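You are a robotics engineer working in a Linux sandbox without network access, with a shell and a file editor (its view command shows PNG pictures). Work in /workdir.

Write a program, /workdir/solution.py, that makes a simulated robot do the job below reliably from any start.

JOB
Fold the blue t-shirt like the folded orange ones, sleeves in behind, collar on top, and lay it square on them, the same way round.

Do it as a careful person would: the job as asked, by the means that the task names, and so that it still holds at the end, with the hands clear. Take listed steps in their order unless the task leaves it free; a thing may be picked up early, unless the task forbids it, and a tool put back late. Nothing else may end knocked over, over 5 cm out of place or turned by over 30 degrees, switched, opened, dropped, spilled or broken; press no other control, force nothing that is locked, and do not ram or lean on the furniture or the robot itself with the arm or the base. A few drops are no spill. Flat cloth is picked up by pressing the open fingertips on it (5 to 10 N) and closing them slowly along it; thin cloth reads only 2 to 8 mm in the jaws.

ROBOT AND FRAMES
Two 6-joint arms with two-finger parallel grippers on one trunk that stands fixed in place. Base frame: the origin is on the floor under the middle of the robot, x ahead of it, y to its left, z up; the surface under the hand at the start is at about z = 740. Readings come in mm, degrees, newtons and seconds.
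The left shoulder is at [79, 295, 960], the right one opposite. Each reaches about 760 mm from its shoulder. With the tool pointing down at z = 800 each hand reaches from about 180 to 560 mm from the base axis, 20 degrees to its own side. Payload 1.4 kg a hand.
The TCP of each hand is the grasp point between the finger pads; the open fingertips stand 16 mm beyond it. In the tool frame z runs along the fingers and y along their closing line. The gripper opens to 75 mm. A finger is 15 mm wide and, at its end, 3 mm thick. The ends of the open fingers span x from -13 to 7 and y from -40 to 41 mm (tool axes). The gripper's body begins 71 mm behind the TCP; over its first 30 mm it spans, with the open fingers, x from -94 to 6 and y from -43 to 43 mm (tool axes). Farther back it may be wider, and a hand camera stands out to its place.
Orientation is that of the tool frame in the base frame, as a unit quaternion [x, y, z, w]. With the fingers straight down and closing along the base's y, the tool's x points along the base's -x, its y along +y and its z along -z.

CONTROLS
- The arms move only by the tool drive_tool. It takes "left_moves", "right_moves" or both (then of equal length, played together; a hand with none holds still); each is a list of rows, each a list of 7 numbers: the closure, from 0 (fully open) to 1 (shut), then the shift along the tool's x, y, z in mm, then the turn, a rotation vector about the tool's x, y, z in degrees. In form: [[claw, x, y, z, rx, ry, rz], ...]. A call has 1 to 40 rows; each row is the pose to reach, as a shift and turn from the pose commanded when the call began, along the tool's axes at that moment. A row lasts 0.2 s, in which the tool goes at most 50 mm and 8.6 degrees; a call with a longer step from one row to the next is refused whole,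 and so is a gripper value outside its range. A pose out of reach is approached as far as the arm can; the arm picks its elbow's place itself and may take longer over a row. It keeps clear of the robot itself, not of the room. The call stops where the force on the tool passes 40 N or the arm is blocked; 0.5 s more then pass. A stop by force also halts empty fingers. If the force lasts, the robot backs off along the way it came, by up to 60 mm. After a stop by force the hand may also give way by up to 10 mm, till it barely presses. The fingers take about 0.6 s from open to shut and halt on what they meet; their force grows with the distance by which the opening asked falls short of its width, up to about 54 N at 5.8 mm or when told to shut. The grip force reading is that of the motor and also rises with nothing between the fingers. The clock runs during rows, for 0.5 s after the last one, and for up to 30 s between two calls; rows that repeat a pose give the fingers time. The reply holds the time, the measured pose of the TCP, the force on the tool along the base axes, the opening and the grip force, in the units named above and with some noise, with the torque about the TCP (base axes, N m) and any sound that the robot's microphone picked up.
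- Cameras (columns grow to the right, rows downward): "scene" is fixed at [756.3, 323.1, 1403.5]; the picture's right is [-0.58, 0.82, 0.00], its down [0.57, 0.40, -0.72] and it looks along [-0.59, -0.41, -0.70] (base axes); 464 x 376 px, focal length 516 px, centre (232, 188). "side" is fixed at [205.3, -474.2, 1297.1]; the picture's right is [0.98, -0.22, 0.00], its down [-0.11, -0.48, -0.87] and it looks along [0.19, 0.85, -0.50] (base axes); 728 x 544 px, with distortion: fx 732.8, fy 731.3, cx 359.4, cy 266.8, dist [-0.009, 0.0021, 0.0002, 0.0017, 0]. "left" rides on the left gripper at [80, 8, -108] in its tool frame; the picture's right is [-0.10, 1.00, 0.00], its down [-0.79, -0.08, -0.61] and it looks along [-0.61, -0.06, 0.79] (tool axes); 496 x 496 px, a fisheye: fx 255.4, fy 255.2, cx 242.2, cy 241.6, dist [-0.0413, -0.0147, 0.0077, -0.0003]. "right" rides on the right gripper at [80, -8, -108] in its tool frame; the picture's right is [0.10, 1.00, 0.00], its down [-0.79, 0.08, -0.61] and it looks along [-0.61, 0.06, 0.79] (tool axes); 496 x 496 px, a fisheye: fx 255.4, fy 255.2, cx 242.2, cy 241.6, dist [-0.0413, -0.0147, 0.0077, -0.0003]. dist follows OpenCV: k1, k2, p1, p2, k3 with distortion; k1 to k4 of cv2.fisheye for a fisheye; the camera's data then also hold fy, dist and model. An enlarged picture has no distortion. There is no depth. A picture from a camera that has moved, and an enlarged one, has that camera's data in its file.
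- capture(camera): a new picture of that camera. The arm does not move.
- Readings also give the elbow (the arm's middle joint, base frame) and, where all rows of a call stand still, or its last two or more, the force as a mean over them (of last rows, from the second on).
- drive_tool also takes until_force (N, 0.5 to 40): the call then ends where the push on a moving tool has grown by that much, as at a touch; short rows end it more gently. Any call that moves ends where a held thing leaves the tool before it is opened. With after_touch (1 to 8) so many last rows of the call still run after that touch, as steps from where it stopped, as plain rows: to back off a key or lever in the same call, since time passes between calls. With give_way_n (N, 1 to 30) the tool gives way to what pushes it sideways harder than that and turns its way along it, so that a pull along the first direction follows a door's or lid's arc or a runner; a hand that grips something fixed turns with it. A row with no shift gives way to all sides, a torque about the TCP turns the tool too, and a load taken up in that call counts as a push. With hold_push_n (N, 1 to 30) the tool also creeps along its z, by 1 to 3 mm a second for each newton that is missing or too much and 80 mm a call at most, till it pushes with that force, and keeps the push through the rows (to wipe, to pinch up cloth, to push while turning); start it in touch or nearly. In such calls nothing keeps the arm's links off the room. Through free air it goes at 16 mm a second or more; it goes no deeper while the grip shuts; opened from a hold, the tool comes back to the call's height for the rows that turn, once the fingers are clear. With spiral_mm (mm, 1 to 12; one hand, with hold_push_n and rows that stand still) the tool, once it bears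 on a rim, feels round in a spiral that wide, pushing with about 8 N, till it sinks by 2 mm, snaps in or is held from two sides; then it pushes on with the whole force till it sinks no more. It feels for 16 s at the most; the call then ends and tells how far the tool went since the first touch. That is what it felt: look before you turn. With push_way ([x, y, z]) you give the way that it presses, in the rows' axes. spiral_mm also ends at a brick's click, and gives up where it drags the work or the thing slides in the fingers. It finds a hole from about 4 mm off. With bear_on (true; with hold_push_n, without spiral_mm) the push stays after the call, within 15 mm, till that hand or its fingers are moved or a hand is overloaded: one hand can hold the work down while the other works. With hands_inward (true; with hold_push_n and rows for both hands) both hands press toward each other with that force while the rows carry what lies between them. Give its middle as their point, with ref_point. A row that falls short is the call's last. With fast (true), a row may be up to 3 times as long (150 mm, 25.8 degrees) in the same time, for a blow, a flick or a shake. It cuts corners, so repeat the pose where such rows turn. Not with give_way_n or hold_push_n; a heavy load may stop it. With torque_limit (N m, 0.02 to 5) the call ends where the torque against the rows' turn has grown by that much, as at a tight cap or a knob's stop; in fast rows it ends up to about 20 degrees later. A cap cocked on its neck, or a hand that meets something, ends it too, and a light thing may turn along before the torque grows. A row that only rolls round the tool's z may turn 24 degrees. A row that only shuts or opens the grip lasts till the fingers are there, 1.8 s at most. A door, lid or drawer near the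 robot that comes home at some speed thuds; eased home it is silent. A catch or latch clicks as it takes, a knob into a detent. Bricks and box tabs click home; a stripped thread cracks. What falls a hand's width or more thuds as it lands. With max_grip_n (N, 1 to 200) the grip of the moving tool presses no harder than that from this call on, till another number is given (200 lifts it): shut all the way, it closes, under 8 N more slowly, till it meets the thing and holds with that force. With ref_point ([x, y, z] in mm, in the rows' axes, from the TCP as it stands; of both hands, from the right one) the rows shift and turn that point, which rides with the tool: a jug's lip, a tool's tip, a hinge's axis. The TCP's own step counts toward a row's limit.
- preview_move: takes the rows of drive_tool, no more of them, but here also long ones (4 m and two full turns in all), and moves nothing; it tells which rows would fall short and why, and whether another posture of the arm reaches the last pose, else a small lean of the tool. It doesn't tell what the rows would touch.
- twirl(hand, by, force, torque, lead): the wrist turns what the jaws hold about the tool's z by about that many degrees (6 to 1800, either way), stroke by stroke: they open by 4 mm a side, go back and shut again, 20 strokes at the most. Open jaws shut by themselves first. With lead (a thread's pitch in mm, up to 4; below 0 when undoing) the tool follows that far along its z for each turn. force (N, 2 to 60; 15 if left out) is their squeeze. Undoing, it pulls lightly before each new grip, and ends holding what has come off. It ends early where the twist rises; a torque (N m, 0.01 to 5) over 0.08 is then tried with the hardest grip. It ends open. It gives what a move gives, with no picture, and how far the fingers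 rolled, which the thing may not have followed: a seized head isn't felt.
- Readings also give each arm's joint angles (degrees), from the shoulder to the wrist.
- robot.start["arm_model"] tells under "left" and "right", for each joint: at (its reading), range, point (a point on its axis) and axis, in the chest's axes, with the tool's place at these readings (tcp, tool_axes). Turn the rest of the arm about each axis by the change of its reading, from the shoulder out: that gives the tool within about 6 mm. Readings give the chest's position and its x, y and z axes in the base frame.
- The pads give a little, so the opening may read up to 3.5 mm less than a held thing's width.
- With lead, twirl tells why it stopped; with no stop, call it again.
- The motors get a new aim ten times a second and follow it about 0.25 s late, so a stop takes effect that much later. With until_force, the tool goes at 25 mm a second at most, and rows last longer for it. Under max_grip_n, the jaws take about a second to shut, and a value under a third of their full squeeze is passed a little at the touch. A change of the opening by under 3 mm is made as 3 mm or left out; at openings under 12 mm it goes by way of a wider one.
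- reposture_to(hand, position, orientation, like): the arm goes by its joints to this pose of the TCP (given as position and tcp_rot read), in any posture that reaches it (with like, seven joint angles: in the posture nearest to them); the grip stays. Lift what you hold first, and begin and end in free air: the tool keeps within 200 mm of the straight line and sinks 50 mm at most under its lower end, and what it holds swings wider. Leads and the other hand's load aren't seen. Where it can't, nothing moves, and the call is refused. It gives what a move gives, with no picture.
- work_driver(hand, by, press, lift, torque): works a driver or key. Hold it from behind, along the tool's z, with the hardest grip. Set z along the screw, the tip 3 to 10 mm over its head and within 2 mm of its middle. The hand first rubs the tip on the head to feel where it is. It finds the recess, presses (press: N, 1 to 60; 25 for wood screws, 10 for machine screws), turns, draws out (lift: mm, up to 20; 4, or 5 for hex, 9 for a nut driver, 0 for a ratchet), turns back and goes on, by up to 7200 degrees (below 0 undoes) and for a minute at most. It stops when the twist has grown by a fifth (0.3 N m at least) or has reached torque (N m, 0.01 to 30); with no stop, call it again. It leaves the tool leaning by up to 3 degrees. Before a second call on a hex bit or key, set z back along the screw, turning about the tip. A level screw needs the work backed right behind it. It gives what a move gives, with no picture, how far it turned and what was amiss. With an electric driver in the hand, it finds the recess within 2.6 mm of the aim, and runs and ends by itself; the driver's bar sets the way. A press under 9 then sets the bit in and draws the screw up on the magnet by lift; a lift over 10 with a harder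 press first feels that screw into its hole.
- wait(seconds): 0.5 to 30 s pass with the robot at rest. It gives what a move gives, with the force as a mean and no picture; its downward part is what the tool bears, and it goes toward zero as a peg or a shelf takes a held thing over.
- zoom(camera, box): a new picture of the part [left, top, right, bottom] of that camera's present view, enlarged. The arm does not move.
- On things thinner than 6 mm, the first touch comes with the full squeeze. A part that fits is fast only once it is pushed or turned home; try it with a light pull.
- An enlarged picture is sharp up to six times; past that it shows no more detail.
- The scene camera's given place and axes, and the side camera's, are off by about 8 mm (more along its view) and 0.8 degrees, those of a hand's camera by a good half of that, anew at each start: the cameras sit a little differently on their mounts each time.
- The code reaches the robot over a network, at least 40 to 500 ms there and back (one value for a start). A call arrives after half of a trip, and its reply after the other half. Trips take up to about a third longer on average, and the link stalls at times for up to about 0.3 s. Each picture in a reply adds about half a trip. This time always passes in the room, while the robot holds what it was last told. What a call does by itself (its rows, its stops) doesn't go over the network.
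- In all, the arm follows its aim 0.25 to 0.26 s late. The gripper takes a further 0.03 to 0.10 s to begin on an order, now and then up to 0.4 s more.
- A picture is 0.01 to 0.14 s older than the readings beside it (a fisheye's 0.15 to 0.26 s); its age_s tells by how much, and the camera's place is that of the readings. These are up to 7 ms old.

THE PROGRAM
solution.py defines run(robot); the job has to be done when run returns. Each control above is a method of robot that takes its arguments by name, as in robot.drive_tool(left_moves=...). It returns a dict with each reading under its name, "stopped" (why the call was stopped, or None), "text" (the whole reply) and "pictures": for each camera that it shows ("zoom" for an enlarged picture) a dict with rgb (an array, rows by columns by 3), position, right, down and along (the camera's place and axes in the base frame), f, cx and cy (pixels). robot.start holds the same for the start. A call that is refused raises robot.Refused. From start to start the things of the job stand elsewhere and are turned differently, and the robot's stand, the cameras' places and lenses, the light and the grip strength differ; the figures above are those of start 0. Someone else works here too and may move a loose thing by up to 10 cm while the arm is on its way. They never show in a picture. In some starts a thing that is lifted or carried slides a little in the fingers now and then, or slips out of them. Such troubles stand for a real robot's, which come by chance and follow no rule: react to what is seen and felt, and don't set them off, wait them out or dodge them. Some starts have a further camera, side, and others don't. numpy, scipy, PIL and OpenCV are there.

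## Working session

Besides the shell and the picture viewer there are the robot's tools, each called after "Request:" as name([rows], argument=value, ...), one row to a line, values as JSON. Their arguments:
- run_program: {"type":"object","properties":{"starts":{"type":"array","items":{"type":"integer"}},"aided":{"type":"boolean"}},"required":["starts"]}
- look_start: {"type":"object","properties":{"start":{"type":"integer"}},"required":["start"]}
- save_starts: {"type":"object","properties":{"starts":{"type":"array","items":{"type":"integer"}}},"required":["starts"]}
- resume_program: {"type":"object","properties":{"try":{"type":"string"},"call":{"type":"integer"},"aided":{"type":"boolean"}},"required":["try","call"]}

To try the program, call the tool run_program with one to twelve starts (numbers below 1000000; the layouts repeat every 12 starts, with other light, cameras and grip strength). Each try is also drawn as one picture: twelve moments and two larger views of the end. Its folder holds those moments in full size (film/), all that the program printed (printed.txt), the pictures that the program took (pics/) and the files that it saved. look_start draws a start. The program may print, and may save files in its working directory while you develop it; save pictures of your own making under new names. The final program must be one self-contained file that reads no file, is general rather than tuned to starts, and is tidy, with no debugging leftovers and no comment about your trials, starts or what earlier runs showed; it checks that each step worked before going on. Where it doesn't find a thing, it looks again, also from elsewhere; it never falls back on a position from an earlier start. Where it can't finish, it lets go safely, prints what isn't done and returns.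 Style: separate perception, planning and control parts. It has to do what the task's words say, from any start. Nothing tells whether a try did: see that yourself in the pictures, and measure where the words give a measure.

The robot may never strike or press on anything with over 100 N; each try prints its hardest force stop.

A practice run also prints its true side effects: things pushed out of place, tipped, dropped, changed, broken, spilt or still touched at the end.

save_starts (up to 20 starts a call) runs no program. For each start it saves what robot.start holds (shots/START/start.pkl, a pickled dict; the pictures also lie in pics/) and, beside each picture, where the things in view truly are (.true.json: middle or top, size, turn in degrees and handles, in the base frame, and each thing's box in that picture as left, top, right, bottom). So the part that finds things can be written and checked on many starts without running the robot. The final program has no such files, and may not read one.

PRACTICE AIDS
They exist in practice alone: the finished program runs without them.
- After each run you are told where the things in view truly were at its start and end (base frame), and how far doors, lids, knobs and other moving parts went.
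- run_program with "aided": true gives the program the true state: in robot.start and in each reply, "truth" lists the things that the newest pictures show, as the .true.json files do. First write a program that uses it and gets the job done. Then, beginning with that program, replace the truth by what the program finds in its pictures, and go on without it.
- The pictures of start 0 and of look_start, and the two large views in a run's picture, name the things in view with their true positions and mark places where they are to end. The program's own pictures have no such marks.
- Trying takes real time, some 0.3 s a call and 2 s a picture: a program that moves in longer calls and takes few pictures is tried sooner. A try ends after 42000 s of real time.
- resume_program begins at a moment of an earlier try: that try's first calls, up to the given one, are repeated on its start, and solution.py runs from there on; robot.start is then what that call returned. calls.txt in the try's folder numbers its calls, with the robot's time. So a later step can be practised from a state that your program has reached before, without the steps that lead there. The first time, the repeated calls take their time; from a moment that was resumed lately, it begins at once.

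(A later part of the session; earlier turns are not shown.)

```bash
cd /workdir; cat src/e_legs.py src/f_pile.py
```

```text
# ======================================================================================
# Planning: the legs of looking, pinching, carrying and letting go
# ======================================================================================

QUICK, BRISK, GENTLE, CREEP = 470.0, 235.0, 120.0, 47.0  # mm per second
WIDE, NARROW = 75.0, 55.0  # openings for pinching a corner and a fold
GRIP = NARROW / 2  # cloth that a pinch takes up on either side
RUN_UP = 32.0  # how far from the pile a pushing hand comes down
TAUT = 10.0  # by so much the soft arms are told to spread beyond the cloth between them
FOLDED_LENGTH = 241.0
HALF_HANG = FOLDED_LENGTH - WIDE / 2
SWEEP = [(25, -15, 80, 85, 90, 0), (5, -10, 85, 80, 70, 35), (10, 30, 60, 72, 90, -35), (-10, 15, 95, 55, 110, 0),
         (-60, -14, 85, 85, 90, -15), (35, 5, 85, 78, 100, 20)]  # joint angles from which to see the whole table


def survey_pose(hand, target):
    """High up and tipped so that the hand's camera has a clear view of the table toward `target`."""
    turn = min(-SIDE[hand] * outward(hand, target), 34.0)
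    return pose_at(hand, np.array([turn, -16.0, 85.0, 85.0, 90.0, 0.0]))


def parked(hand):
    """Out of the other arm's way."""
    return survey_pose(hand, shoulder(hand)[:2] + heading(15 * SIDE[hand]))


def overlook_pose(space, hand, target):
    """The pose from which the hand's camera sees all round `target` clear of the fingers, and most steeply."""
    way = outward(hand, target)
    radii, heights, tilts = (a.ravel() for a in np.meshgrid(np.arange(150, 620, 25), np.arange(180, 470, 40),
                                                            np.arange(0, 61, 10)))
    poses = sloping(hand, at_height(shoulder(hand)[:2] + radii[:, None] * heading(way), heights), way, tilts, 0)
    (seat, lens), axes = space.calibration.mounts[hand], axes_of(poses)
    lenses = (poses[:, :3] + axes @ seat)[:, None]
    rays = at_height(Rectangle(target, way, 350, 350).corners(), PILE_HEIGHT) - lenses
    seen = rays @ axes @ lens
    down = np.degrees(np.arctan2(seen[..., 1], seen[..., 2]))
    at_shelf = lenses + rays * (SHELF_HIGH[2] - lenses[..., 2:]) / rays[..., 2:]
    behind_shelf = np.minimum(SHELF_HIGH - at_shelf, at_shelf - SHELF_LOW)[..., :2].min(-1)
    costs = (np.maximum(abs(down + 28) - 20, 0).max(1) + 10 * unit(rays.mean(1))[:, 2]
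             + np.maximum(behind_shelf, 0).max(1) / 4 + np.maximum(6 - space.room(hand, poses)[0].min(-1), 0) ** 2)
    return poses[costs.argmin()]


@dataclass
class Span:
    """The line between the hands, or many such: its middle, the way it faces, its length and the hands' yaws on it."""
    middle: np.ndarray
    angle: float
    gap: float
    yaws: tuple = (0.0, 0.0)
    limit: float = 105.0  # how far a hand's yaw follows the line, from the way its arm points
    floor: float = 0.0  # the height of what lies under it
    tilts: tuple = (0.0, 0.0)  # of the hands, as they pinched
    toes: tuple = None  # of hands that face each other: by so much more they slope aloft, to keep the cloth from flaring

    @classmethod
    def between(cls, left, right):
        return cls((left + right) / 2, bearing(left - right) - 90, norm(left - right))

    @classmethod
    def held_by(cls, poses):
        span = cls.between(*(poses[hand][:2] for hand in HANDS))
        return replace(span, yaws=tuple(poses[hand][YAW] - span.angle for hand in HANDS),
                       tilts=tuple(poses[hand][TILT] for hand in HANDS))

    @property
    def skews(self):
        """By how much each hand's fingers are turned from the line, their inner side ahead."""
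        return wrap(np.add(self.yaws, 90), 180) * [1, -1]

    def place(self, hand, ahead=0.0):
        out = heading(self.angle)
        return self.middle + np.asarray(ahead)[..., None] * out + SIDE[hand] * self.gap / 2 * left_of(out)

    def moved(self, ahead=0.0, wider=0.0):
        return replace(self, middle=self.middle + ahead * heading(self.angle), gap=self.gap + wider)

    def pick(self, index):
        return replace(self, middle=self.middle[index], angle=self.angle[index])

    def poses(self, space, height):
        places = [self.place(hand) for hand in HANDS]
        yaws = [natural_yaw(hand, place, self.angle + yaw, self.limit) for hand, place, yaw in zip(HANDS, places, self.yaws)]
        if self.toes is not None:
            toes = np.clip((height - 50) / 110, 0, 1) * np.sin(np.radians(self.yaws)) * self.toes * [-1, 1]
            return space.settle_both(places, self.floor + height, yaws, self.tilts + toes)
        return {hand: space.settle(hand, place, self.floor + height, yaw) for hand, place, yaw in zip(HANDS, places, yaws)}


def withdrawn(hand, pose, rise):
    """Higher by `rise`, and nearer to the shoulder if the arm is stretched."""
    out = pose[:2] - shoulder(hand)[:2]
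    return pose + np.r_[-unit(out) * np.clip(norm(out) - 480, 0, rise), rise, 0, 0, 0]


def add_touch(route, poses, width, hover=100.0):
    """Down onto the cloth with open jaws, and press."""
    route.jaws(poses, width)
    route.move({hand: lifted(pose, hover) for hand, pose in poses.items()}, QUICK)
    route.move({hand: lifted(pose, 30) for hand, pose in poses.items()}, BRISK)
    route.move(poses, CREEP, exact=True)
    for share in (0.5, 1.0):
        route.jaws(poses, width, share * PINCH_FORCE)
        route.pause(1)


def add_pinch(route, poses, width, slide=(0.0, 0.0)):
    """Press and shut, sliding by `slide` to end at the poses. A hand that the other arm reaches over comes in low."""
    slide = np.r_[slide, 0, 0, 0, 0]
    starts = {hand: pose - slide for hand, pose in poses.items()}
    if len(poses) > 1 and arms_gap(*(route.space.room(hand, starts[hand])[1] for hand in HANDS)) < 45:
        near, far = sorted(HANDS, key=lambda hand: poses[hand][0])
        aside = starts[near] + [-10, 120 * SIDE[near], 0, 0, 0, 0]
        route.jaws(HANDS, width)
        route.move({near: lifted(aside, 130), far: lifted(starts[far], 150)}, QUICK)
        route.move({near: lifted(aside, 60), far: lifted(starts[far], 90)}, BRISK)
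        add_touch(route, starts, width, 45.0)
    else:
        add_touch(route, starts, width)
    for step in range(5):
        route.jaws(poses, width * (1 - step / 4), PINCH_FORCE + 0.5 * (step % 2))
        route.move({hand: pose + slide * min(step + 1, 4) / 4 for hand, pose in starts.items()}, exact=True)
    route.pause(1)
    route.jaws(poses, 0.0)


def add_lift(route, height, wider=-4.0, toes=None):
    """Straight up with what both hands have pinched."""
    route.shift(HANDS, [0, 0, 60], BRISK)
    held = replace(Span.held_by({hand: route.end(hand) for hand in HANDS}), limit=180.0, toes=toes)
    route.move(held.moved(wider=wider).poses(route.space, height), BRISK)


def add_carry(route, span, height, speed):
    """Bring what both hands have lifted to `span`, turning it on the way."""
    start, low = Span.held_by({hand: route.end(hand) for hand in HANDS}), route.end("left")[2] - TABLE_Z
    end = Span.held_by(span.poses(route.space, height))
    turn = wrap(end.angle - start.angle)
    rolls = np.add(end.yaws, end.angle) - np.add(start.yaws, start.angle) - turn
    for share in (0.25, 0.5, 0.75, 1.0):
        now = Span(start.middle + share * (span.middle - start.middle), start.angle + share * turn, span.gap,
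                   start.yaws + share * rolls, 180.0, tilts=start.tilts + share * np.subtract(end.tilts, start.tilts),
                   toes=None if span.toes is None else (0.0, 0.0))
        route.move(now.poses(route.space, low + (span.floor + height - low) * min(1.5 * share, 1)), speed)


def add_shakes(route, span, height, count=2):
    here = span.poses(route.space, height)
    for ahead in (55, -55) * count:
        route.move({hand: placed(here[hand], span.place(hand, ahead), height) for hand in HANDS}, 600.0)


def add_lay(route, span, travel, hang, rest, clearance=40.0):
    """Let the hanging cloth's end touch down `travel` ahead of `span`, draw it out from there and let go."""
    way = np.sign(travel)
    route.move(span.moved(travel).poses(route.space, hang + clearance), 1.5 * BRISK)
    route.pause(2)
    for ahead, height, speed in ((travel, hang, 200), (travel - 80 * way, hang - 50, 200), (55 * way, 50, 215), (0, rest, GENTLE)):
        route.move(span.moved(ahead).poses(route.space, height), speed)
    add_release(route, HANDS, -way * heading(span.angle))


def add_tuck(route, span, way):
    """Raise the pinched fold toward the body, which lies `way` of it, till the wing hangs; then lay it on the wing."""
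    for ahead, height, speed in ((23, 75, BRISK), (73, 140, BRISK), (154, 176, BRISK), (154, 176, 0), (154, 136, BRISK),
                                 (48, 48, 190), (-2, 10, GENTLE)):
        if speed:
            route.move(span.moved(way * ahead, 12).poses(route.space, height), speed)
        else:
            route.pause(2)
    add_release(route, HANDS, -way * heading(span.angle))


def add_halving(route, lay):
    """Lift the strip by its middle and lay it down doubled."""
    add_lift(route, HALF_HANG - 10, TAUT, lay.span.toes)
    add_carry(route, lay.span.moved(lay.travel), HALF_HANG + 30, BRISK)
    add_lay(route, lay.span, lay.travel, HALF_HANG, 15, 30)


def add_stacking(route, held, lay, hang):
    """Peel the folded shirt off the table by its fold, and lay it on the pile, its collar first."""
    for ahead, height in ((15, 55), (70, 130), (130, hang - 15)):
        route.move(held.moved(ahead, TAUT).poses(route.space, height), BRISK)
    add_carry(route, lay.span.moved(lay.travel - 20), hang + 25, BRISK)
    add_lay(route, lay.span, lay.travel, hang, 15, 15)


def backed(pose):
    """The pose of a shoving hand before it meets the pile."""
    return pose + np.concatenate([RUN_UP * heading(pose[..., YAW]), 0 * pose[..., 2:]], -1)


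def add_probe(route, hand, pose, width):
    """One hand comes down beside the pile and presses on the table."""
    route.jaws([hand], width)
    route.move({hand: route.space.settle(hand, pose[:2], 130, pose[YAW]), OTHER[hand]: parked(OTHER[hand])}, QUICK)
    add_touch(route, {hand: pose}, width, 45.0)


def add_shove(route, hand, poses):
    """The fingers skim the table, push the pile's lowest shirt through the poses and draw back."""
    route.move({hand: backed(poses[0])}, CREEP, exact=True)
    for pose in poses:
        route.move({hand: pose}, 70.0, exact=True)
    route.pause(2)
    last = backed(poses[-1]) + [0, 0, 0, 0, 6, 0]
    route.move({hand: lifted(last, 10)}, GENTLE)
    route.move({hand: route.space.settle(hand, last[:2], 130, last[YAW])}, BRISK)


def add_tow(route, hand, stops):
    """Draw the pinched edge through `stops`, each a place, a height and the way in which the edge then leads."""
    yaw = route.end(hand)[YAW] - stops[0][2]
    for place, height, way in stops[1:]:
        route.move({hand: route.space.settle(hand, place, height, natural_yaw(hand, place, yaw + way, 105))}, 140.0)
    add_release(route, [hand], heading(stops[-1][2]))


def add_release(route, hands, away, width=40.0, sweep=35.0):
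    """Open so that the inner finger stays put, and stroke the held edge down with it."""
    for opening, slide in ((0.0, width / 4), (width / 2, width / 4), (width, 0.0)):
        route.jaws(hands, opening)
        route.shift(hands, np.r_[slide * away, 0])
    route.shift(hands, np.r_[sweep * away, 0], 2 * CREEP)
    route.shift(hands, [0, 0, 30], BRISK)
    route.move({hand: withdrawn(hand, route.end(hand), 60) for hand in hands}, 1.5 * BRISK)


def add_lowering(route, hand, span):
    """One hand, alone with the hanging shirt, draws it down along the span so that each hand can reach one end."""
    route.jaws([OTHER[hand]], OPENING)
    route.move({OTHER[hand]: parked(OTHER[hand])}, QUICK)
    far, near = span.place(OTHER[hand], 70), span.place(hand, 70)
    for place, height, speed in ((route.end(hand)[:2], 400, BRISK), (far, 470, BRISK), (far, 400, BRISK),
                                 (near + 40 * unit(far - near), 60, BRISK), (near, 25, GENTLE)):
        out = place - shoulder(hand)[:2]
        place = shoulder(hand)[:2] + unit(out) * np.clip(norm(out), 280, 590)
        route.move({hand: route.space.settle(hand, place, height, natural_yaw(hand, place, route.end(hand)[YAW], 30))}, speed)
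    route.jaws([hand], OPENING)
    route.pause(2)
    route.move({hand: withdrawn(hand, route.end(hand), 100)}, BRISK)


# ======================================================================================
# Planning: pushing the pile to where both hands reach over it, and back
# ======================================================================================

FINGER_FACE, SHOVE_LAG = 7.0, 12.0  # from the fingertips' middle to their flat side; how far they trail when pushing
FRICTION_RADII = np.array([75.0, 115.0])  # between which the pile's friction on the table acts
TIP_STROKE = 110.0  # how far a single tip may push before the next look


def cheapest(costs, extra, limit=200):
    """The index at which the costs, with an `extra` cost that is dear to reckon, are least, and that total."""
    best = (int(np.argmin(costs)), np.inf)
    for index in np.argsort(costs)[:limit]:
        if costs[index] >= best[1]:
            break
        best = min(best, (index, costs[index] + extra(index)), key=lambda found: found[1])
    return best


def overhang(table, points, margin=10.0):
    return (np.maximum(table.outside(points) + margin, 0) / 50) ** 2


def crowding(boxes, other, margin=25.0):
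    corners = other.corners().reshape(4, *[1] * np.ndim(boxes.angle), 2)
    gap = np.minimum(other.outside(boxes.corners()).min(0), boxes.outside(corners).min(0))
    return (np.maximum(margin - np.minimum(gap, other.outside(boxes.centre)), 0) / 16) ** 2


def misplacement(boxes, home):
    """One where the boxes are as far from home as they may be left."""
    return np.hypot(norm(boxes.centre - home.centre) / 28, wrap(boxes.angle - home.angle) / 17)


def leading_with(box, turn):
    """The box as it is moved: its length runs toward the edge that lies `turn` (quarter turns, in degrees) from its top."""
    sides = (box.width, box.length) if turn % 180 else (box.length, box.width)
    return Rectangle(box.centre, box.angle + turn, *sides)


def shoved(box, drift, bend, run):
    """Where a box gets to on an arc that sets off `drift` beside its length and curves by `bend` radians a mm."""
    turn = np.degrees(bend * run)
    chord = run * np.sinc(turn / 360)
    return replace(box, centre=box.centre + chord[..., None] * heading(box.angle + drift + turn / 2), angle=box.angle + turn)


def push_offsets(box, drift, bend):
    """Between which places, left of its rear side's middle, a push has to act for the box to follow that arc."""
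    return -np.multiply.outer(FRICTION_RADII ** 2, bend) - box.length / 2 * np.sin(np.radians(drift))


@dataclass(frozen=True)
class Pusher:
    """A way to push: with both fingers, which steer, or with a single leaning tip, which reaches farther."""
    hand: str
    width: float
    tilt: float
    lean: float
    cost: float

    def poses(self, places, ways):
        yaws = natural_yaw(self.hand, places, ways + 180)
        off = outward(self.hand, places) - yaws
        if self.lean:
            yaws = yaws + np.sign(off) * np.clip(abs(off) - 105, 0, 35)
        return np.stack(np.broadcast_arrays(*np.moveaxis(at_height(places, 0.0), -1, 0), yaws, self.tilt,
                                            self.lean * np.sign(off)), -1)

    @functools.lru_cache(None)
    def reach(self, calibration):
        return Reach(Space(calibration), self.hand, lambda places, ways: [self.poses(places, ways)])


PUSHERS = [Pusher(hand, *kind) for hand in HANDS for kind in
           ((OPENING, -14, 0, 0.0), (OPENING, -8, 0, 0.4), (0, -12, 10, 1.0), (0, -12, 22, 1.5), (0, -12, 33, 3.0))]


@dataclass
class Shove:
    """A push on the side of the pile that `turn` leads away from, `offset` left of its middle."""
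    pile: Rectangle
    turn: float
    pusher: Pusher
    offset: float
    drift: float
    bend: float
    run: float

    def _after(self, run):
        return shoved(leading_with(self.pile, self.turn), self.drift, self.bend, run)

    @property
    def stroke(self):
        return self.run / np.ceil(self.run / TIP_STROKE) if self.pusher.lean else self.run

    @property
    def goal(self):
        return leading_with(self._after(self.run), -self.turn)

    @property
    def end(self):
        return leading_with(self._after(self.stroke), -self.turn)

    @property
    def poses(self):
        boxes = self._after(np.linspace(0, self.stroke + SHOVE_LAG, int(self.stroke / 40) + 2))
        return self.pusher.poses(boxes.point(-boxes.length / 2 - FINGER_FACE, self.offset), boxes.angle)


class PileMover:
    """Finds a short series of pushes that leaves the pile well placed."""

    DRIFT, BEND, RUN = np.meshgrid(np.arange(-18.0, 19, 6), np.linspace(-1 / 180, 1 / 180, 15), np.arange(0.0, 620, 15))

    def __init__(self, calibration):
        self.calibration = calibration

    def _efforts(self, pile, turn, garment):
        """Where each arc takes the pile and what it costs, and a function that gives the shove along one of them."""
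        boxes = shoved(leading_with(pile, turn), self.DRIFT, self.BEND, self.RUN)
        acts = push_offsets(boxes, self.DRIFT[..., :1], self.BEND[..., :1])
        ways = [(pusher, acts.mean(0) + shift) for pusher in PUSHERS for shift in ((0,) if pusher.lean else (-22, 0, 22))]
        costs = np.full((len(ways), *self.RUN.shape), np.inf)
        for cost, (pusher, offset) in zip(costs, ways):
            reach, first = pusher.reach(self.calibration), boxes.pick(np.s_[:, :, :1])
            landing = first.point(-boxes.length / 2 - FINGER_FACE - RUN_UP, offset[..., None])
            start = reach.cost(landing, first.angle) + (100 * (garment.outside(landing) < 45) if garment else 0)
            start += 100 * (abs(offset) > boxes.width / 2 - 25 - pusher.width / 2)
            if start.min() < 1.5:
                room = np.maximum(reach.cost(boxes.point(-boxes.length / 2, offset[..., None]), boxes.angle), start)
                room = np.maximum.accumulate(room, -1)
                steering = 0.3 * self.RUN / TIP_STROKE if pusher.lean else (((acts - offset) / 30) ** 4).max(0)
                cost[:] = np.where(room < 1.5, room + pusher.cost + steering, np.inf)
        trouble = 20 * overhang(self.calibration.table, boxes.corners(), 0).sum(0) + (crowding(boxes, garment) if garment else 0)
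        efforts = (costs.min(0) + np.maximum.accumulate(trouble, -1) - trouble[..., :1] + np.where(self.RUN, 0.7, np.inf)
                   + self.RUN / 300 + (self.DRIFT / 20) ** 2 + (self.BEND * 200) ** 2)

        def shove(index):
            arc = np.unravel_index(index, self.RUN.shape)
            pusher, offset = ways[costs[(slice(None), *arc)].argmin()]
            return Shove(pile, turn, pusher, offset[arc[:2]][0], self.DRIFT[arc], self.BEND[arc], self.RUN[arc])

        ends = leading_with(boxes, -turn)
        return replace(ends, centre=ends.centre.reshape(-1, 2), angle=ends.angle.ravel()), efforts.ravel(), shove

    def plan(self, pile, goal_cost, garment=None, depth=2, extra=lambda end: 0.0):
        """The least cost of pushes and of where they leave the pile, with an `extra` cost of that place; and the pushes."""
        series = [(goal_cost(pile).item(), 0.0, pile, [])]
        front = series[:]
        for _ in range(depth):
            front = sorted((longer for old in front for longer in self._extended(*old[1:], goal_cost, garment, 200 // len(front))),
                           key=lambda found: found[0])
            series, front = series + front, front[:1] + front[1::len(front) // 24 + 1]
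        index, cost = cheapest(np.array([found[0] for found in series]), lambda i: extra(series[i][2]), 100)
        return cost, series[index][3]

    def _extended(self, spent, pile, shoves, goal_cost, garment, count):
        """The best ways to go on with one more push on each side, no two of which end alike."""
        for turn in (90, -90, 0, 180):
            ends, efforts, shove = self._efforts(pile, turn, garment)
            arcs = np.nonzero(efforts < 12)[0]
            totals = spent + efforts[arcs] + goal_cost(ends.pick(arcs))
            order = np.argsort(totals)
            cells = np.round(np.c_[ends.centre[arcs] / 25, ends.angle[arcs] / 8])[order]
            for k in order[np.sort(np.unique(cells, axis=0, return_index=True)[1])[:count]]:
                yield totals[k], spent + efforts[arcs[k]], ends.pick(arcs[k]), shoves + [shove(arcs[k])]

    def homing(self, pile, home, garment=None, depth=2):
        return self.plan(pile, lambda piles: 2.5 * misplacement(piles, home) ** 2, garment, depth)
```

```bash
cd /workdir; cat src/c_survey.py src/c_tshirt.py; cat dev/trial.py
```

```text
# ======================================================================================
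# Perception: garments seen from above
# ======================================================================================

CELL = 2.5
PILE_HEIGHT = 41.0
# Heights above the table between which a garment's edge is widest.
FLAT, FOLDED, PILED, STACKED = (5.0,), (6.0, 14.0), (12.0, 32.0), (PILE_HEIGHT + 6.0, PILE_HEIGHT + 14.0)
CROWN = 8.0  # by so much its top is higher than that


def resample(loop, step):
    """Points at even steps along a closed outline."""
    loop = np.vstack([loop, loop[:1]])
    length = np.r_[0.0, np.cumsum(norm(np.diff(loop, axis=0)))]
    places = np.linspace(0, length[-1], max(int(length[-1] / step), 8), endpoint=False)
    return np.stack([np.interp(places, length, loop[:, k]) for k in range(2)], 1)


def polygon_area(loop):
    return 0.5 * (left_of(loop) * np.roll(loop, -1, 0)).sum()


def shadow_lines(brightness, cloth):
    """Where the cloth on a map is clearly darker than the cloth around it."""
    def mean(radius):
        return (ndimage.gaussian_filter(np.log1p(brightness) * cloth, radius / CELL)
                / np.maximum(ndimage.gaussian_filter(1.0 * cloth, radius / CELL), 1e-3))

    return cloth & (mean(1.6) < mean(12.0) - 0.1)


class Shape:
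    """A patch on a grid that tells how far any point lies outside it; negative inside."""

    def __init__(self, grid, mask):
        self.grid = grid
        self.distance = grid.cell * np.where(mask, 0.5 - ndimage.distance_transform_edt(mask),
                                             ndimage.distance_transform_edt(~mask) - 0.5)

    def outside(self, points):
        cells = self.grid.to_cells(np.reshape(points, (-1, 2)))
        found = ndimage.map_coordinates(self.distance, cells.T[::-1], order=1, mode="nearest")
        return found.reshape(np.shape(points)[:-1])

    def stretch(self, point, way):
        """From where to where the line through `point` runs over the patch; nothing if it misses."""
        steps = np.arange(-650.0, 650.0)
        inside = steps[self.outside(point + steps[:, None] * way) < 0]
        return inside[[0, -1]] if len(inside) else np.zeros(2)


@dataclass
class Corner:
    """A place where the cloth's outline juts out."""
    tip: np.ndarray
    inward: np.ndarray
    sharpness: float


class Survey:
    """What several pictures together show of the garment of one colour."""

    def __init__(self, pictures, table, colour, heights):
        corners = table.corners()
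        self.grid = grid = Grid(np.maximum(corners.min(0) - 60, [-250, -1100]),
                                np.minimum(corners.max(0) + 60, [1100, 1100]), CELL)
        covered, bare, yellow = np.zeros((3, *grid.shape))
        self.shadows = []
        for picture in pictures:
            cloth = colour(picture)
            printed = picture.print_on(cloth)
            cloth = ndimage.binary_fill_holes(shrink(grow(picture.to_blurred_edge(cloth) | printed, 3), 3))
            hidden = grow(shrink((picture.robot() | picture.white()) & ~cloth, 2), 4)
            for height in heights:
                pixels = grid.pixels(picture, TABLE_Z + height)
                covered += sample(cloth, pixels) > 0.5
                bare += sample(~cloth & ~hidden, pixels) > 0.5
            pixels = grid.pixels(picture, TABLE_Z + heights[-1] + CROWN)
            yellow += sample(printed, pixels) > 0.5
            plain = sample(shrink(cloth, 2) & ~grow(printed, 3), pixels) > 0.9
            self.shadows.append(grid.points[shadow_lines(sample(picture.brightness, pixels), plain)])
        mask = (covered > 0) & (bare == 0) & (table.outside(grid.points) < (50 if heights == FLAT else 0))
        self._describe(ndimage.binary_fill_holes(largest_patch(grow(shrink(mask, 1), 1))), yellow > 0)
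        self.cut_off = (grow(self.mask, 2) & (covered + bare == 0)).sum() > 20

    def _describe(self, mask, yellow):
        self.mask, printed = mask, mask & yellow
        self.area, self.print_area = mask.sum() * CELL ** 2, printed.sum() * CELL ** 2
        self.print_centre = self.grid.points[printed].mean(0) if printed.any() else None
        self.found = self.area > 8000
        if self.found:
            outline = self.grid.to_world(outer_contour(mask))
            outline = resample(ndimage.gaussian_filter1d(outline, 1.0, axis=0, mode="wrap"), 4.0)
            self.outline = outline if polygon_area(outline) > 0 else outline[::-1]
            self.centre = self.grid.points[mask].mean(0)
            self.shape = Shape(self.grid, mask)

    @property
    def face_up(self):
        return self.print_area > 500

    def corners(self, span=10):
        ahead = unit(np.roll(self.outline, -span, 0) - self.outline)
        behind = unit(self.outline - np.roll(self.outline, span, 0))
        turn = np.degrees(np.arctan2((left_of(behind) * ahead).sum(1), (behind * ahead).sum(1)))
        peaks = (turn > 30) & (turn == ndimage.maximum_filter1d(turn, 2 * span - 3, mode="wrap"))
        return [Corner(self.outline[i], unit(ahead[i] - behind[i]), turn[i]) for i in np.nonzero(peaks)[0]]

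    def crease_area(self, seam):
        """The area of the dark lines well inside the outline and away from this seam, in the view that has least."""
        return CELL ** 2 * min(np.sum((self.shape.outside(dark) < -14) & (norm(dark - seam) > 75)) for dark in self.shadows)

    def box(self, up):
        """The rectangle that follows the outline most closely, its length running toward `up`."""
        rough = Rectangle.around(self.outline).facing(up)
        x = least_squares(lambda x: Rectangle(x[:2], *x[2:]).outside(self.outline),
                          np.r_[rough.centre, rough.angle, rough.length - 5, rough.width - 5],
                          loss="soft_l1", f_scale=3.0).x
        return Rectangle(x[:2], *x[2:])

    def frame(self, up):
        """That rectangle, drawn out to the tips of the collar."""
        box = self.box(up)
        low, high = -box.length / 2, box.local(self.outline)[:, 0].max()
        return Rectangle(box.point((low + high) / 2, 0), box.angle, high - low, box.width)

    def bounds(self, box):
        """How far the outline reaches in the axes of the box: backward and to the right, then ahead and to the left."""
        return np.percentile(box.local(self.outline), [1, 99], axis=0)


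# The shirt spread out, in its own axes: u runs across it, v from the hem to the collar.
HEM_CORNER, ARMPIT, CUFF, SLEEVE_TIP = (170.0, 0.0), (177.0, 278.0), (219.0, 286.0), (262.0, 368.0)
SHOULDER, COLLAR_SIDE, NAPE, PRINT = (186.0, 427.0), (55.0, 478.0), (18.0, 464.0), (0.0, 307.0)
HALF_SHIRT = np.array([HEM_CORNER, ARMPIT, CUFF, SLEEVE_TIP, SHOULDER, COLLAR_SIDE, NAPE])
SHIRT = np.vstack([HALF_SHIRT, HALF_SHIRT[::-1] * [-1, 1]])
PRINT_AREA = 6700.0
SHIRT_MIDDLE = np.array([0.0, 240.0])


def filled(grid, *polygons):
    image = np.zeros(grid.shape, np.uint8)
    for polygon in polygons:
        cv2.fillPoly(image, [np.round(grid.to_cells(polygon) * 16).astype(np.int32)], 1, shift=4)
    return image > 0


@dataclass
class Spread:
    """The shirt lying flat, its middle at `origin` and its collar toward `angle`."""
    origin: np.ndarray
    angle: float
    score: float = 0.0

    @property
    def up(self):
        return heading(self.angle)

    @property
    def across(self):
        return -left_of(self.up)

    def on_table(self, own):
        return self.origin + (np.asarray(own, float) - SHIRT_MIDDLE) @ np.array([self.across, self.up])

    def own(self, points):
        return SHIRT_MIDDLE + (points - self.origin) @ np.array([self.across, self.up]).T


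@dataclass
class Laid:
    """How the shirt was last laid down: where the hands let go, how thick it was in them, and which way it trails."""
    ends: np.ndarray
    thicknesses: np.ndarray
    trail: np.ndarray

    @property
    def gap(self):
        return norm(self.ends[0] - self.ends[1])

    def depth(self, points):
        return (points - self.ends[0]) @ self.trail


SHIRT_GRID = Grid((-600, -400), (600, 900), CELL)


def fit_spread(survey, laid):
    """The flat shirt that covers the cloth and shares the most of its outline. Where the cloth was held, its outline
    tells little; where it hung lowest, nothing can be turned in. The printed front may have slid sideways."""
    def trust(points):
        return np.clip(laid.depth(points) / 90, 0.3, 1) if laid else np.ones(points.shape[:-1])

    shirt = Shape(SHIRT_GRID, filled(SHIRT_GRID, SHIRT))
    rim, outline = resample(SHIRT, 10.0), survey.outline[::3]
    field, stamp = Grid(survey.centre - 560, survey.centre + 560, 8.0), Grid((-340, -340), (348, 348), 8.0)
    distance = survey.shape.outside(field.points)
    near = (trust(field.points) * np.exp(-(distance / 12) ** 2)).astype(np.float32)
    edge = (abs(distance) < 4).astype(np.float32)
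    guesses = []
    for angle in range(0, 360, 5):
        beyond = shirt.outside(Spread(np.zeros(2), angle).own(stamp.points))
        gain = cv2.matchTemplate(near, (abs(beyond) < 4).astype(np.float32), cv2.TM_CCORR)
        loss = cv2.matchTemplate(edge, np.clip(beyond / 20 - 0.5, 0, 1.5).astype(np.float32), cv2.TM_CCORR)
        _, score, _, cell = cv2.minMaxLoc(gain - loss)
        guesses.append(Spread(field.to_world(cell) + 340, angle, score))
    scores = np.array([guess.score for guess in guesses])
    peaks = [g for g, top in zip(guesses, ndimage.maximum_filter1d(scores, 5, mode="wrap")) if g.score == top]

    def misses(x, weights):
        spread = Spread(x[:2], x[2])
        return weights * survey.shape.outside(spread.on_table(rim)), np.maximum(shirt.outside(spread.own(outline)), 0)

    fits = []
    for guess in sorted(peaks, key=lambda guess: -guess.score)[:10]:
        x = least_squares(lambda x: np.concatenate(misses(x, trust(guess.on_table(rim)) > 0.6)), np.r_[guess.origin, guess.angle],
                          loss="arctan", f_scale=9.0, x_scale=[4, 4, 1], max_nfev=20).x
        spread = Spread(x[:2], x[2])
        off_rim, uncovered = misses(x, 1.0)
        spread.score = (10.0 * trust(spread.on_table(rim)) @ np.exp(-(off_rim / 9) ** 2)
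                        - 12.0 * np.clip(uncovered / 20 - 0.5, 0, 1.5).sum())
        if laid:
            spread.score -= 2.0 * max(laid.depth(spread.on_table(SHIRT)).max() - laid.depth(outline).max() - 45, 0)
        if survey.print_area > 2000:
            spread.score -= 6.0 * np.clip(norm((spread.own(survey.print_centre) - PRINT) * [0.55, 1]) - 25, 0, 80)
        fits.append(spread)
    return max(fits, key=lambda spread: spread.score)


def top_edge(u):
    return np.interp(abs(u), *np.array([NAPE, COLLAR_SIDE, SHOULDER, SLEEVE_TIP]).T)


class Lie:
    """How the shirt lies: the flat shirt that fits it best, and where the cloth falls short of that."""

    def __init__(self, survey, laid):
        self.survey, self.spread = survey, fit_spread(survey, laid)
        self.trust = self.spread.score + np.interp(survey.area, [50e3, 110e3, 135e3], [-150, 0, 250])
        self.known = self.trust > 385

    def miss(self, own):
        """How far these points of the flat shirt lie outside the cloth."""
        return self.survey.shape.outside(self.spread.on_table(own))

    def line(self, hem, top):
        """Where the line from u = `hem` on the hem to u = `top` on the top edge truly ends, and how far off."""
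        ends = self.spread.on_table([(hem, 0.0), (top, top_edge(top))])
        way = unit(ends[1] - ends[0])
        found = ends[0] + self.survey.shape.stretch(ends[0], way)[:, None] * way
        return found, norm(found - ends)

    def hem_corner(self, side):
        """How far from the middle the cloth has its lowest corner on this side."""
        own = self.spread.own(self.survey.outline) * [side, 1]
        return own[np.argmax(own @ [1, -1.2]), 0]

    def wing(self, side):
        """The share of the sleeve and flank on this side that lies spread out."""
        wing = SHIRT_GRID.points[filled(SHIRT_GRID, SHIRT) & (side * SHIRT_GRID.points[..., 0] > 115)]
        return np.mean(self.miss(wing[::7]) < 5)

    def panel_flaw(self, low, high):
        """By how much the hem or the top edge is out of place between u = `low` and u = `high`."""
        u = np.linspace(low, high, 25)
        return max(np.percentile(abs(self.miss(np.c_[u, v])), 90) for v in (0 * u, top_edge(u)))


def strip_flaw(survey, strip):
    """How far the shirt with both sides folded in is from being straight and even; one is as much as will do."""
    widths = np.array([np.ptp(survey.shape.stretch(strip.point(share * strip.length, 0), left_of(strip.along)))
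                       for share in (-0.42, 0.0, 0.4)])
    return max(abs(strip.length - 467) / 38, *abs(widths - [198, 186, 190]) / [28, 16, 28],
               strip.outside(survey.outline).max() / 24, abs(strip.local(survey.print_centre)[1]) / 25)


def packet_flaw(survey, packet, pile):
    """Likewise for the folded shirt: its size against the pile's, what juts out or is missing, its print's place, creases."""
    size = np.ptp(survey.bounds(packet), axis=0)
    return max(*abs(size - [pile.length, pile.width]) / 22, packet.outside(survey.outline).max() / 15,
               (1 - survey.area / size.prod()) / 0.15, *abs(packet.local(survey.print_centre) - [-52, 0]) / 25,
               survey.crease_area(packet.point(packet.length / 2, 0)) / 400)


def stack_flaw(survey, pile):
    """Likewise for how the folded shirt's edges lie to those of the pile."""
    return abs(survey.bounds(pile) - np.outer([-0.5, 0.5], [pile.length, pile.width])).max() / 21
"""dev wrapper: runs the job with logs, drawings and saved states"""
from dbg import *
import sol
from sol import *
from kit import mine
def mosaic(pictures,centre,z,half=380,cell=1.5):
    g=Grid(centre-half,centre+half,cell);best=np.full(g.shape,-1e9);im=np.zeros((*g.shape,3),np.float32)
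    for p in pictures:
        px=g.pixels(p,z);ok=sample(~grow(shrink(p.robot(),2),4),px)>.9
        w=np.where(ok,-norm(g.points-p.position[:2])*(1 if p.fisheye is not None else .3),-1e8);u=w>best;im[u]=sample(p.rgb,px)[u];best[u]=w[u]
    im=np.clip(im*1.25,0,255).astype(np.uint8)[...,::-1].transpose(1,0,2)[::-1,::-1].copy()
    return im,lambda P:np.round(g.shape[0]-1-g.to_cells(np.asarray(P)[...,:2])[...,::-1]).astype(np.int32)
def slim(p): return dict(hand=p.hand,joints=p.joints,rgb=p.rgb,cx=p.centre[0],cy=p.centre[1],f=p.focal[0],fy=p.focal[1],dist=p.fisheye,model='fisheye' if p.fisheye is not None else '',position=p.position,axes=p.axes)
def fat(d):
    p=Picture(d['hand'],d,d['joints']);p.position,p.axes=d['position'],d['axes'];return p
def f0(x): return np.round(x).astype(int).tolist()
def rect(r): return f'c{f0(r.centre)} a{r.angle:.1f} L{r.length:.0f} W{r.width:.0f}'
class View:
    "the newest top view, drawn on as plans are made"
    im=None
    @classmethod
    def save(c):
        if c.im is not None: cv2.imwrite(c.name,c.im)
    @classmethod
    def poly(c,P,col=(0,0,255),closed=True):
        if c.im is not None: cv2.polylines(c.im,[c.T(P)],closed,col,1);c.save()
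    @classmethod
    def mark(c,p,t='',col=(0,255,0)):
        if c.im is not None: q=tuple(c.T(p).tolist());cv2.circle(c.im,q,3,col,-1);cv2.putText(c.im,t,(q[0]+5,q[1]-3),0,.45,col,1);c.save()
    @classmethod
    def text(c,t):
        if c.im is not None: c.line+=16;cv2.putText(c.im,t,(4,c.line),0,.5,(0,0,0),3);cv2.putText(c.im,t,(4,c.line),0,.5,(255,255,255),1);c.save()
_Survey=sol.Survey
class Survey(_Survey):
    def __init__(s,pictures,*a): super().__init__(pictures,*a);s.pictures=pictures
sol.Survey=Survey
def wrapfn(owner,name,after):
    old=getattr(owner,name)
    def new(*a,**k): t=time.time();r=old(*a,**k);after(r,*a,**k);return r
    setattr(owner,name,new)
def said(*a): log('>>',*a)
def _lie(r,s,survey,laid):
    said('lie score',round(s.spread.score),'origin',f0(s.spread.origin),'angle',round(s.spread.angle),'wings',round(s.wing(1),2),round(s.wing(-1),2),'face',survey.face_up);View.poly(s.spread.on_table(SHIRT));View.text(f'fit {s.spread.score:.0f}')
wrapfn(sol.Lie,'__init__',_lie)
def _spreading(r,s,lie,holds,start):
    if not r: return said('NO HOLD')
    holds=sorted(holds,key=lambda h:h.cost);h,poses,lay,col=r;said('HOLD',h.kind,round(h.cost,1),'rank',[id(x) for x in holds].index(id(h)),'gap',round(norm(h.spots[0]-h.spots[1])),'slack',h.slack,'lay',f0(lay.span.middle),lay.span.angle,round(lay.travel),round(lay.cost,1),col,'| first',[(x.kind,round(float(x.cost),1)) for x in holds[:5]]);View.text(f'{h.kind} {h.cost:.1f} {col or ""} {lay.travel:.0f}')
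wrapfn(sol.Planner,'spreading',_spreading)
wrapfn(sol.Planner,'packet_lay',lambda r,*a:said('packet lay',f0(r.span.middle),r.span.angle,round(r.travel),round(r.cost,1),f0(r.span.yaws)))

wrapfn(_Survey,'box',lambda r,s,up:(said('box',rect(r),'ragged',round(r.outside(s.outline).max()),round(r.outside(s.outline).min())),View.poly(r.corners(),(0,255,255)),View.text(rect(r))))
wrapfn(_Survey,'frame',lambda r,s,up:said('frame',rect(r)))
wrapfn(sol.Planner,'pile_lay',lambda r,*a:said('pile lay',f0(r[0].span.middle),round(float(r[0].span.angle)),round(r[0].span.gap),round(r[1])))
def prof(S,B): return [round(np.ptp(S.shape.stretch(B.point(a*B.length,0),left_of(B.along)))) for a in(-.42,-.2,0,.2,.38)]
def _flaw(name):
    def f(r,S,B,*a): said(name,round(float(r),2),'w',prof(S,B),'bounds',f0(S.bounds(B)),'out',round(B.outside(S.outline).max()),'fill',round(S.area/np.ptp(S.bounds(B),axis=0).prod(),2),'print',f0(B.local(S.print_centre)),'crease',round(S.crease_area(B.point(B.length/2,0))));View.text(f'{name} {r:.2f}')
    wrapfn(sol,name,f)
for n in('strip_flaw','packet_flaw','stack_flaw'): _flaw(n)
class Trial(Job):
    def __init__(s,robot):
        super().__init__(robot);s.robot=robot;s.k=0;s.step='start'
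    def survey(s,poses,colour,heights):
        S=super().survey(poses,colour,heights);s.k+=1;b=blue(s.robot.truth);tag=f'{s.k:02d}_{s.step}_{colour.__name__}'
        pickle.dump(dict(pictures=[slim(p) for p in S.pictures],table=s.calibration.table,heights=heights,truth=s.robot.truth,pile=s.space.pile,laid=s.laid,yaw=bearing(mine(s.calibration,[1,0,0])),call=s.robot.n),open(f'look_{tag}.pkl','wb'))
        small=heights!=FLAT and s.step!='halve'
        View.im,View.T=mosaic(S.pictures,S.centre if S.found else np.array([450,0.]),TABLE_Z+heights[-1],*((200,.8) if small else (375,1.5)));View.name=f'top_{tag}.png';View.line=0;View.text(f's{start_no()} {tag}')
        if S.found: View.poly(S.outline,(255,255,255))
        if colour is Picture.blue:
            if s.space.pile: View.poly(s.space.pile.corners(),(0,128,255))
            if b and 'own_corners' in b:
                for p,n in zip(b['own_corners']+[b['neck']],['H0','H1','S0','S1','N']): View.mark(mine(s.calibration,p),n,(0,255,255))
        said('LOOK',tag,'area',int(S.area),'print',int(S.print_area),'cut',S.cut_off,'centre',f0(S.centre) if S.found else None,{k:v for k,v in (b or {}).items() if k in('lies_open','top_z')+(() if heights==FLAT else('corners',))})
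        if heights not in(FLAT,FOLDED): said('truth',[(t['name'][:8],f0(mine(s.calibration,t['centre'])),t.get('yaw'),t.get('tilt')) for t in s.robot.seen if 'shirt' in t['name']])
        return S
    def pinch(s,poses,*a):
        for h,p in poses.items(): View.mark(p,h[0].upper())
        try: super().pinch(poses,*a)
        finally: said('pinch',*[(h[0],f0(p[[0,1,3,4]]),'err',f0((s.arms.pose(h)-p)[:3]),s.arms.opening(h)) for h,p in poses.items()])
    def pull_taut(s,span,height): r=super().pull_taut(span,height);said('taut',round(span.gap),'->',round(r));return r
    def tow(s,t):
        said('tow',t.hand,[(f0(p),round(h),round(float(w))) for p,h,w in t.stops]);View.poly(np.array([p for p,_,_ in t.stops]),(0,255,0),False);super().tow(t)
    def shove(s,t):
        said('shove',t.pusher,'from',rect(s.space.pile),'to',rect(t.end),'goal',rect(t.goal),f0(t.poses[0]),f0(t.poses[-1]));View.poly(t.poses,(0,255,0),False);super().shove(t)
    def look_at_pile(s,*a): super().look_at_pile(*a);said('pile',rect(s.space.pile))
    def set_down(s): said('SET DOWN',traceback.format_exc(limit=-2));super().set_down()
    def store(s,name):
        d={k:v for k,v in s.__dict__.items() if k not in('arms','robot','planner','space','store')};d.update(aims=s.arms.aims,row=s.arms.row,pile=s.space.pile,next=name)
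        pickle.dump(d,open(f'state_{s.robot.n:03d}_{name}.pkl','wb'))
def stepper(name):
    def step(s,*a):
        if not a or name=='spread': s.store(name)
        s.step=name;said('STEP',name,'call',s.robot.n,'t',s.arms.reply['time_s']);return getattr(Job,name)(s,*a)
    step.__name__=name;setattr(Trial,name,step)
for n in ('fetch','spread','tuck','halve','stack','inspect','restore'): stepper(n)
class Timeout(BaseException): pass
def trial(robot,state=None,limit=7200,cls=None):
    robot=Spy(robot)
    if state: robot.start={**robot.start,'pictures':pickle.load(open('/workdir/shots/0/start.pkl','rb'))['pictures']}
    job=(cls or Trial)(robot);sol.print=lambda *a:said('PRINT',*a);t0=time.time();store=job.store
    def timed(name):
        store(name)
        if time.time()-t0>limit and name in('spread','fetch'): raise Timeout
    job.store=timed
    try:
        if state:
            d=pickle.load(open(f'/workdir/runs/{state}.pkl','rb'));job.calibration=job.arms.calibration=job.space.calibration=d.pop('calibration')
            job.arms.aims,job.arms.row,job.space.pile,first=(d.pop(k) for k in('aims','row','pile','next'));job.__dict__.update(d);job.laid=job.laid if hasattr(job.laid,'ends') else None;job.pile_home=job.pile_home or job.space.pile;job.planner=Planner(job.space,job.pile_home);robot.n=int(state.split('state_')[1][:3])
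            job.go_on(getattr(job,first))
        else: job.do()
        said('DONE',job.undone,job.pile_astray)
    except Timeout: said('TIMEOUT')
    except Exception: said('FAILED',traceback.format_exc())
    said('END',robot.truth);print(open('log.txt').read().count('STEP'),'steps',[l for l in open('log.txt') if l.startswith('>> ') and l[3:7] in('DONE','TIME','FAIL')])
_rows=sol.Route.rows
def rows(s):
    try: return _rows(s)
    except Unreachable:
        least,P=s._bend();m=s.space.margins(P);m[~np.array(s.slack).any((1,2))]=9;k,j=np.unravel_index(m.argmin(),m.shape)
        t=f"NO ROOM point {k}/{len(P)} {[h+n for h in 'LR' for n in ('1','2','3','4','5','6','body','below')][j] if j<16 else 'arms'} {least:.1f} {f0(P[k])} from {f0(P[0])} to {f0(P[-1])}"
        (said if 'runs' in os.getcwd() else print)(t);raise
sol.Route.rows=rows
_add_lay=sol.add_lay
def add_lay(route,span,travel,hang,rest,clearance=40.):
    if span.toes is not None: said('lay start',[f0(p) for p in span.moved(travel).poses(route.space,hang).values()],'held',f0(span.tilts),'toes',f0(span.toes),'skews',f0(span.skews),'end',[f0(p) for p in span.poses(route.space,rest).values()])
    _add_lay(route,span,travel,hang,rest,clearance)
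sol.add_lay=add_lay
```

```bash
cd /workdir/dev; cat holds.py; cat rp.py; cat dbg.py; cat ed.py; cat gal2.py | head -40; ls ../runs | tail -40 | tr '\n' ' '
```

```text
"classify holds by truth: holds.py run..."
import sys,re,glob,pickle,os,numpy as np
sys.path.insert(0,'/workdir/dev')
import trial
from trial import *
def rounds(d):
    C={};f=open(d+'/calls.pkl','rb')
    while True:
        try: n,name,kw,r=pickle.load(f)
        except Exception: break
        b=blue(r.get('truth'))
        if b and 'own_corners' in b: C[n]=b
    st=sorted(glob.glob(d+'/state_*'))
    if not st: return []
    cal=pickle.load(open(st[0],'rb'))['calibration'];out=[];n=0;cur=None
    for l in open(d+'/log.txt'):
        if l[0]=='#' and 'drive' in l: n=int(l.split()[0][1:])
        if l.startswith('>> LOOK') and 'blue' in l.split()[2]: look=l.split()[2];area=int(l.split()[4]);nl=n
        if l.startswith('>> lie'): fit=int(l.split()[3])
        if l.startswith('>> HOLD'): cur=dict(d=d,look=look,area=area,fit=fit,kind=l.split()[2],taut=0);out.append(cur)
        if l.startswith('>> pinch') and cur and 'what' not in cur:
            P=np.array([eval(x)[:2] for x in re.findall(r"'[lr]', (\[.*?\])",l)]);b=C.get(nl)
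            if not b: cur['what']='?';continue
            T=np.array([mine(cal,p) for p in b['own_corners']+[b['neck']]])[:,:2];D=norm(P[:,None]-T)
            cur['what']='-'.join(sorted(['H0','H1','S0','S1','N'][x.argmin()] if x.min()<55 else 'x' for x in D));cur['th']=re.findall(r'\], ([\d.]+)\)',l)
        if l.startswith('>> taut') and cur: cur['taut']=int(l.split()[-1])
    return out
if __name__=='__main__':
    for run in sys.argv[2:]:
        for d in sorted(glob.glob(f'/workdir/runs/{run}_start*')):
            R=rounds(d)
            for a,b in zip(R,R[1:]+[None]):
                if re.fullmatch(sys.argv[1],a.get('what','')): print(d[14:],a['look'][:2],a['kind'],a['what'],a['th'],a['taut'],'area',a['area']//1000,'->',b and (b['look'][:2],b['area']//1000,b['fit']))
"replay a spreading step offline: rp.py run_dir look_no"
import sys;sys.path.insert(0,'/workdir/dev')
from fake import *
import trial,glob
from trial import *
sys.modules['trial'].said=lambda *a:print('  ',*a)
class Replay(Job):
    def __init__(s,run,look):
        f=glob.glob(f'/workdir/runs/{run}/look_{look:02d}*')[0];s.L=L=pickle.load(open(f,'rb'))
        st=[x for x in sorted(glob.glob(f'/workdir/runs/{run}/state_*')) if int(x.split('state_')[1][:3])<L['call']][-1];d=pickle.load(open(st,'rb'))
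        s.fake=F=Fake(0);F.verbose=False;F.p=dict(zip(HANDS,d['aims']));F.start.update(F.reply());super().__init__(F)
        s.calibration=s.arms.calibration=s.space.calibration=d['calibration'];s.space.pile=d['pile'];s.arms.row=d['row'];s.pile_home=d.get('pile_home') or d['pile'];s.planner=Planner(s.space,s.pile_home);s.laid=L['laid'];s.whereabouts=d['whereabouts']
    def look_at_shirt(s,heights=FLAT):
        with s.arms.route() as r: r.move({h:survey_pose(h,s.whereabouts) for h in HANDS},QUICK)
        return sol.Survey([fat(p) for p in s.L['pictures']],s.L['table'],Picture.blue,heights)
    def pinch(s,poses,*a): print('   pinch',*[f0(p) for p in poses.values()]);super().pinch(poses,*a)
    def pull_taut(s,span,height): return span.gap+20
    def look_at_pile(s,p): pass
    def shove(s,t): print('   shove',t.pusher,rect(t.end));super().shove(t)
if __name__=='__main__':
    J=Replay(sys.argv[1],int(sys.argv[2]));t=time.time();print(getattr(J,(sys.argv[3:]or['spread'])[0])().__name__,round(time.time()-t),'s')
"""development wrapper: logs every call and saves pictures"""
import sys,os,time,pickle,traceback
sys.path.insert(0,'/workdir/dev')
import numpy as np
np.set_printoptions(precision=1,suppress=True,linewidth=200)
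LOG=None
def log(*a):
    global LOG
    if LOG is None: LOG=open('log.txt','a')
    print(*a,file=LOG,flush=True)
def start_no(): return int(os.getcwd().split('start')[-1].split('_')[0])
def blue(truth):
    for t in truth or []:
        if t['name'].startswith('blue'): return t
class Spy:
    def __init__(s,robot):
        s.r=robot;s.start=robot.start;s.Refused=robot.Refused;s.n=0;s.last=robot.start;s.truth=robot.start.get('truth');s.t0=time.time();s.tag='';s.seen=[]
    def __getattr__(s,name):
        def call(**kw):
            t=time.time();r=getattr(s.r,name)(**kw);s.n+=1
            if name=='preview_move':
                if 'every row' not in r['text']: log('PREVIEW',r['text'])
                return r
            s.seen=r.get('truth') or s.seen
            if blue(r.get('truth')): s.truth=r['truth']
            if name in('capture','zoom'):
                pic=dict(r['pictures']['zoom' if name=='zoom' else kw['camera']])
                pickle.dump({'pic':pic,'cam':kw['camera'],'read':{k:v for k,v in s.last.items() if k not in('pictures','arm_model')},'truth':r.get('truth')},open(f"shot_{s.n:03d}_{kw['camera']}{'_z' if name=='zoom' else ''}.pkl",'wb'))
                log(f"#{s.n} {name} {kw['camera']} real={time.time()-t:.0f}")
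            else:
                if 'time_s' in r: s.last=r
                pickle.dump((s.n,name,kw,{k:v for k,v in r.items() if k!='pictures'}),open('calls.pkl','ab'))
                n=max([len(v) for k,v in kw.items() if k.endswith('_moves')]+[0])
                log(f"#{s.n} {name} t={r.get('time_s')} real={time.time()-t:.0f}/{time.time()-s.t0:.0f} rows={n}",{k:v for k,v in kw.items() if not k.endswith('_moves')} or '',
                    *[f"{h[0].upper()} {np.round(r[h+'_position']).astype(int).tolist()} F{np.round(r[h+'_force']).astype(int).tolist()} w{r[h+'_grip_width']}" for h in('left','right') if h+'_position' in r],r.get('stopped') or '')
                extra=[l for l in r['text'].split('\n') if l and not l.startswith(('left_','right_','time_s','chest','left joints','right joints','truth'))]
                if extra: log('    TEXT',' | '.join(extra)[:400])
            return r
        return call
def draw(S,name,marks=(),polys=(),half=380):
    """top view mosaic: robot at the bottom, its left on the left"""
    import cv2,sol
    c=S.centre if S.found else np.array([450,50.]);g=sol.Grid(c-half,c+half,1.5);best=np.full(g.shape,-1e9);im=np.zeros((*g.shape,3),np.float32)
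    for p in S.pictures:
        px=g.pixels(p,sol.CLOTH_Z);ok=sol.sample(~sol.grow(sol.shrink(p.robot(),2),4),px)>.9
        w=np.where(ok,-sol.norm(g.points-p.position[:2])*(1 if p.fisheye is not None else .5),-1e8);u=w>best;im[u]=sol.sample(p.rgb,px)[u];best[u]=w[u]
    im=np.clip(im*1.25,0,255).astype(np.uint8)[...,::-1].copy()
    T=lambda P:(g.shape[0]-1-g.to_cells(P)[...,::-1]).astype(np.int32)
    im=im.transpose(1,0,2)[::-1,::-1].copy()
    if S.found: cv2.polylines(im,[T(S.outline)],True,(255,255,255),1)
    for P in polys: cv2.polylines(im,[T(np.asarray(P))],True,(0,0,255),1)
    for p,t,col in marks:
        q=tuple(map(int,T(np.asarray(p)[:2])));cv2.circle(im,q,4,col,-1);cv2.putText(im,t,(q[0]+5,q[1]-3),0,.5,col,1)
    if name: cv2.imwrite(name,im)
    return im
def sub(path, old, new, count=1):
    path='/workdir/src/'+path if '/' not in path else path
    s=open(path).read(); assert old in s, (path, old[:70]); open(path,'w').write(s.replace(old,new,count))
def cut(path, start, end, new):
    path='/workdir/src/'+path if '/' not in path else path
    s=open(path).read(); a=s.index(start); b=s.index(end,a) if end else len(s); open(path,'w').write(s[:a]+new+s[b:])
"gallery of cached masks (masks2.pkl) with fit and chosen holds: gal2.py size cols pattern..."
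import sys,re;sys.path.insert(0,'/workdir/dev')
from mk32 import *
def draw(r):
    S=surv(r);L=Lie(S,r['laid']);k=size/760;im=np.full((size,size,3),255,np.uint8)
    Q=lambda P:np.round(size/2-k*(np.asarray(P)-S.centre)[...,::-1]).astype(np.int32)
    cv2.fillPoly(im,[Q(S.outline)],(240,200,160));cv2.polylines(im,[Q(L.spread.on_table(SHIRT))],True,(0,0,255) if L.known else (190,190,190),1)
    if S.print_centre is not None: cv2.circle(im,tuple(Q(S.print_centre).tolist()),int(k*np.sqrt(S.print_area/3.14))+1,(0,220,255),-1)
    if r['T'] is not None:
        for p,n in zip(r['T'],'HhsSN'): cv2.putText(im,n,tuple((Q(p)+[-4,4]).tolist()),0,.4,(0,0,0),1)
    H=sorted(possible_holds(L,r['laid']),key=lambda h:h.cost)
    if H: cv2.line(im,*map(tuple,Q(H[0].spots).tolist()),(0,150,0),2)
    t=re.search(r'(\d+)_start(\d+)/look_(\d+)',r['f']).groups();l=r['laid']
    cv2.putText(im,f'{t[1]}.{t[2]} {L.spread.score:.0f} '+(f'{H[0].kind[:3]} {H[0].cost:.1f}' if H else ''),(2,12),0,.42,(0,0,0),1)
    if l: cv2.putText(im,f'g{norm(l.ends[0]-l.ends[1]):.0f} {l.thicknesses[0]:.1f} {l.thicknesses[1]:.1f} a{S.area/1000:.0f}',(2,size-5),0,.4,(0,0,0),1)
    im[-1]=0;im[:,-1]=0;return im
if __name__=='__main__':
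    size,cols=map(int,sys.argv[1:3]);R=[r for r in pickle.load(open('/workdir/dev/masks2.pkl','rb')) if any(re.search(p,r['f']) for p in sys.argv[3:])]
    with Pool(2) as p: I=p.map(draw,R)
    while len(I)%cols: I.append(0*I[0])
    cv2.imwrite('/tmp/m.png',np.vstack([np.hstack(I[i:i+cols]) for i in range(0,len(I),cols)]));print(len(R))
032_start41 032_start42 032_start43 032_start46 032_start48 032_start57 032_start59 033_start49 033_start51 033_start60 033_start61 033_start62 033_start63 033_start64 033_start66 033_start67 033_start69 033_start70 033_start71 034_start35 035_start35 036_start35 037_start0 037_start1 038_start72 038_start73 038_start74 038_start75 038_start76 038_start77 038_start78 038_start79 038_start80 038_start81 038_start82 038_start83 039_start29 039_start41 039_start5 039_start77 
```

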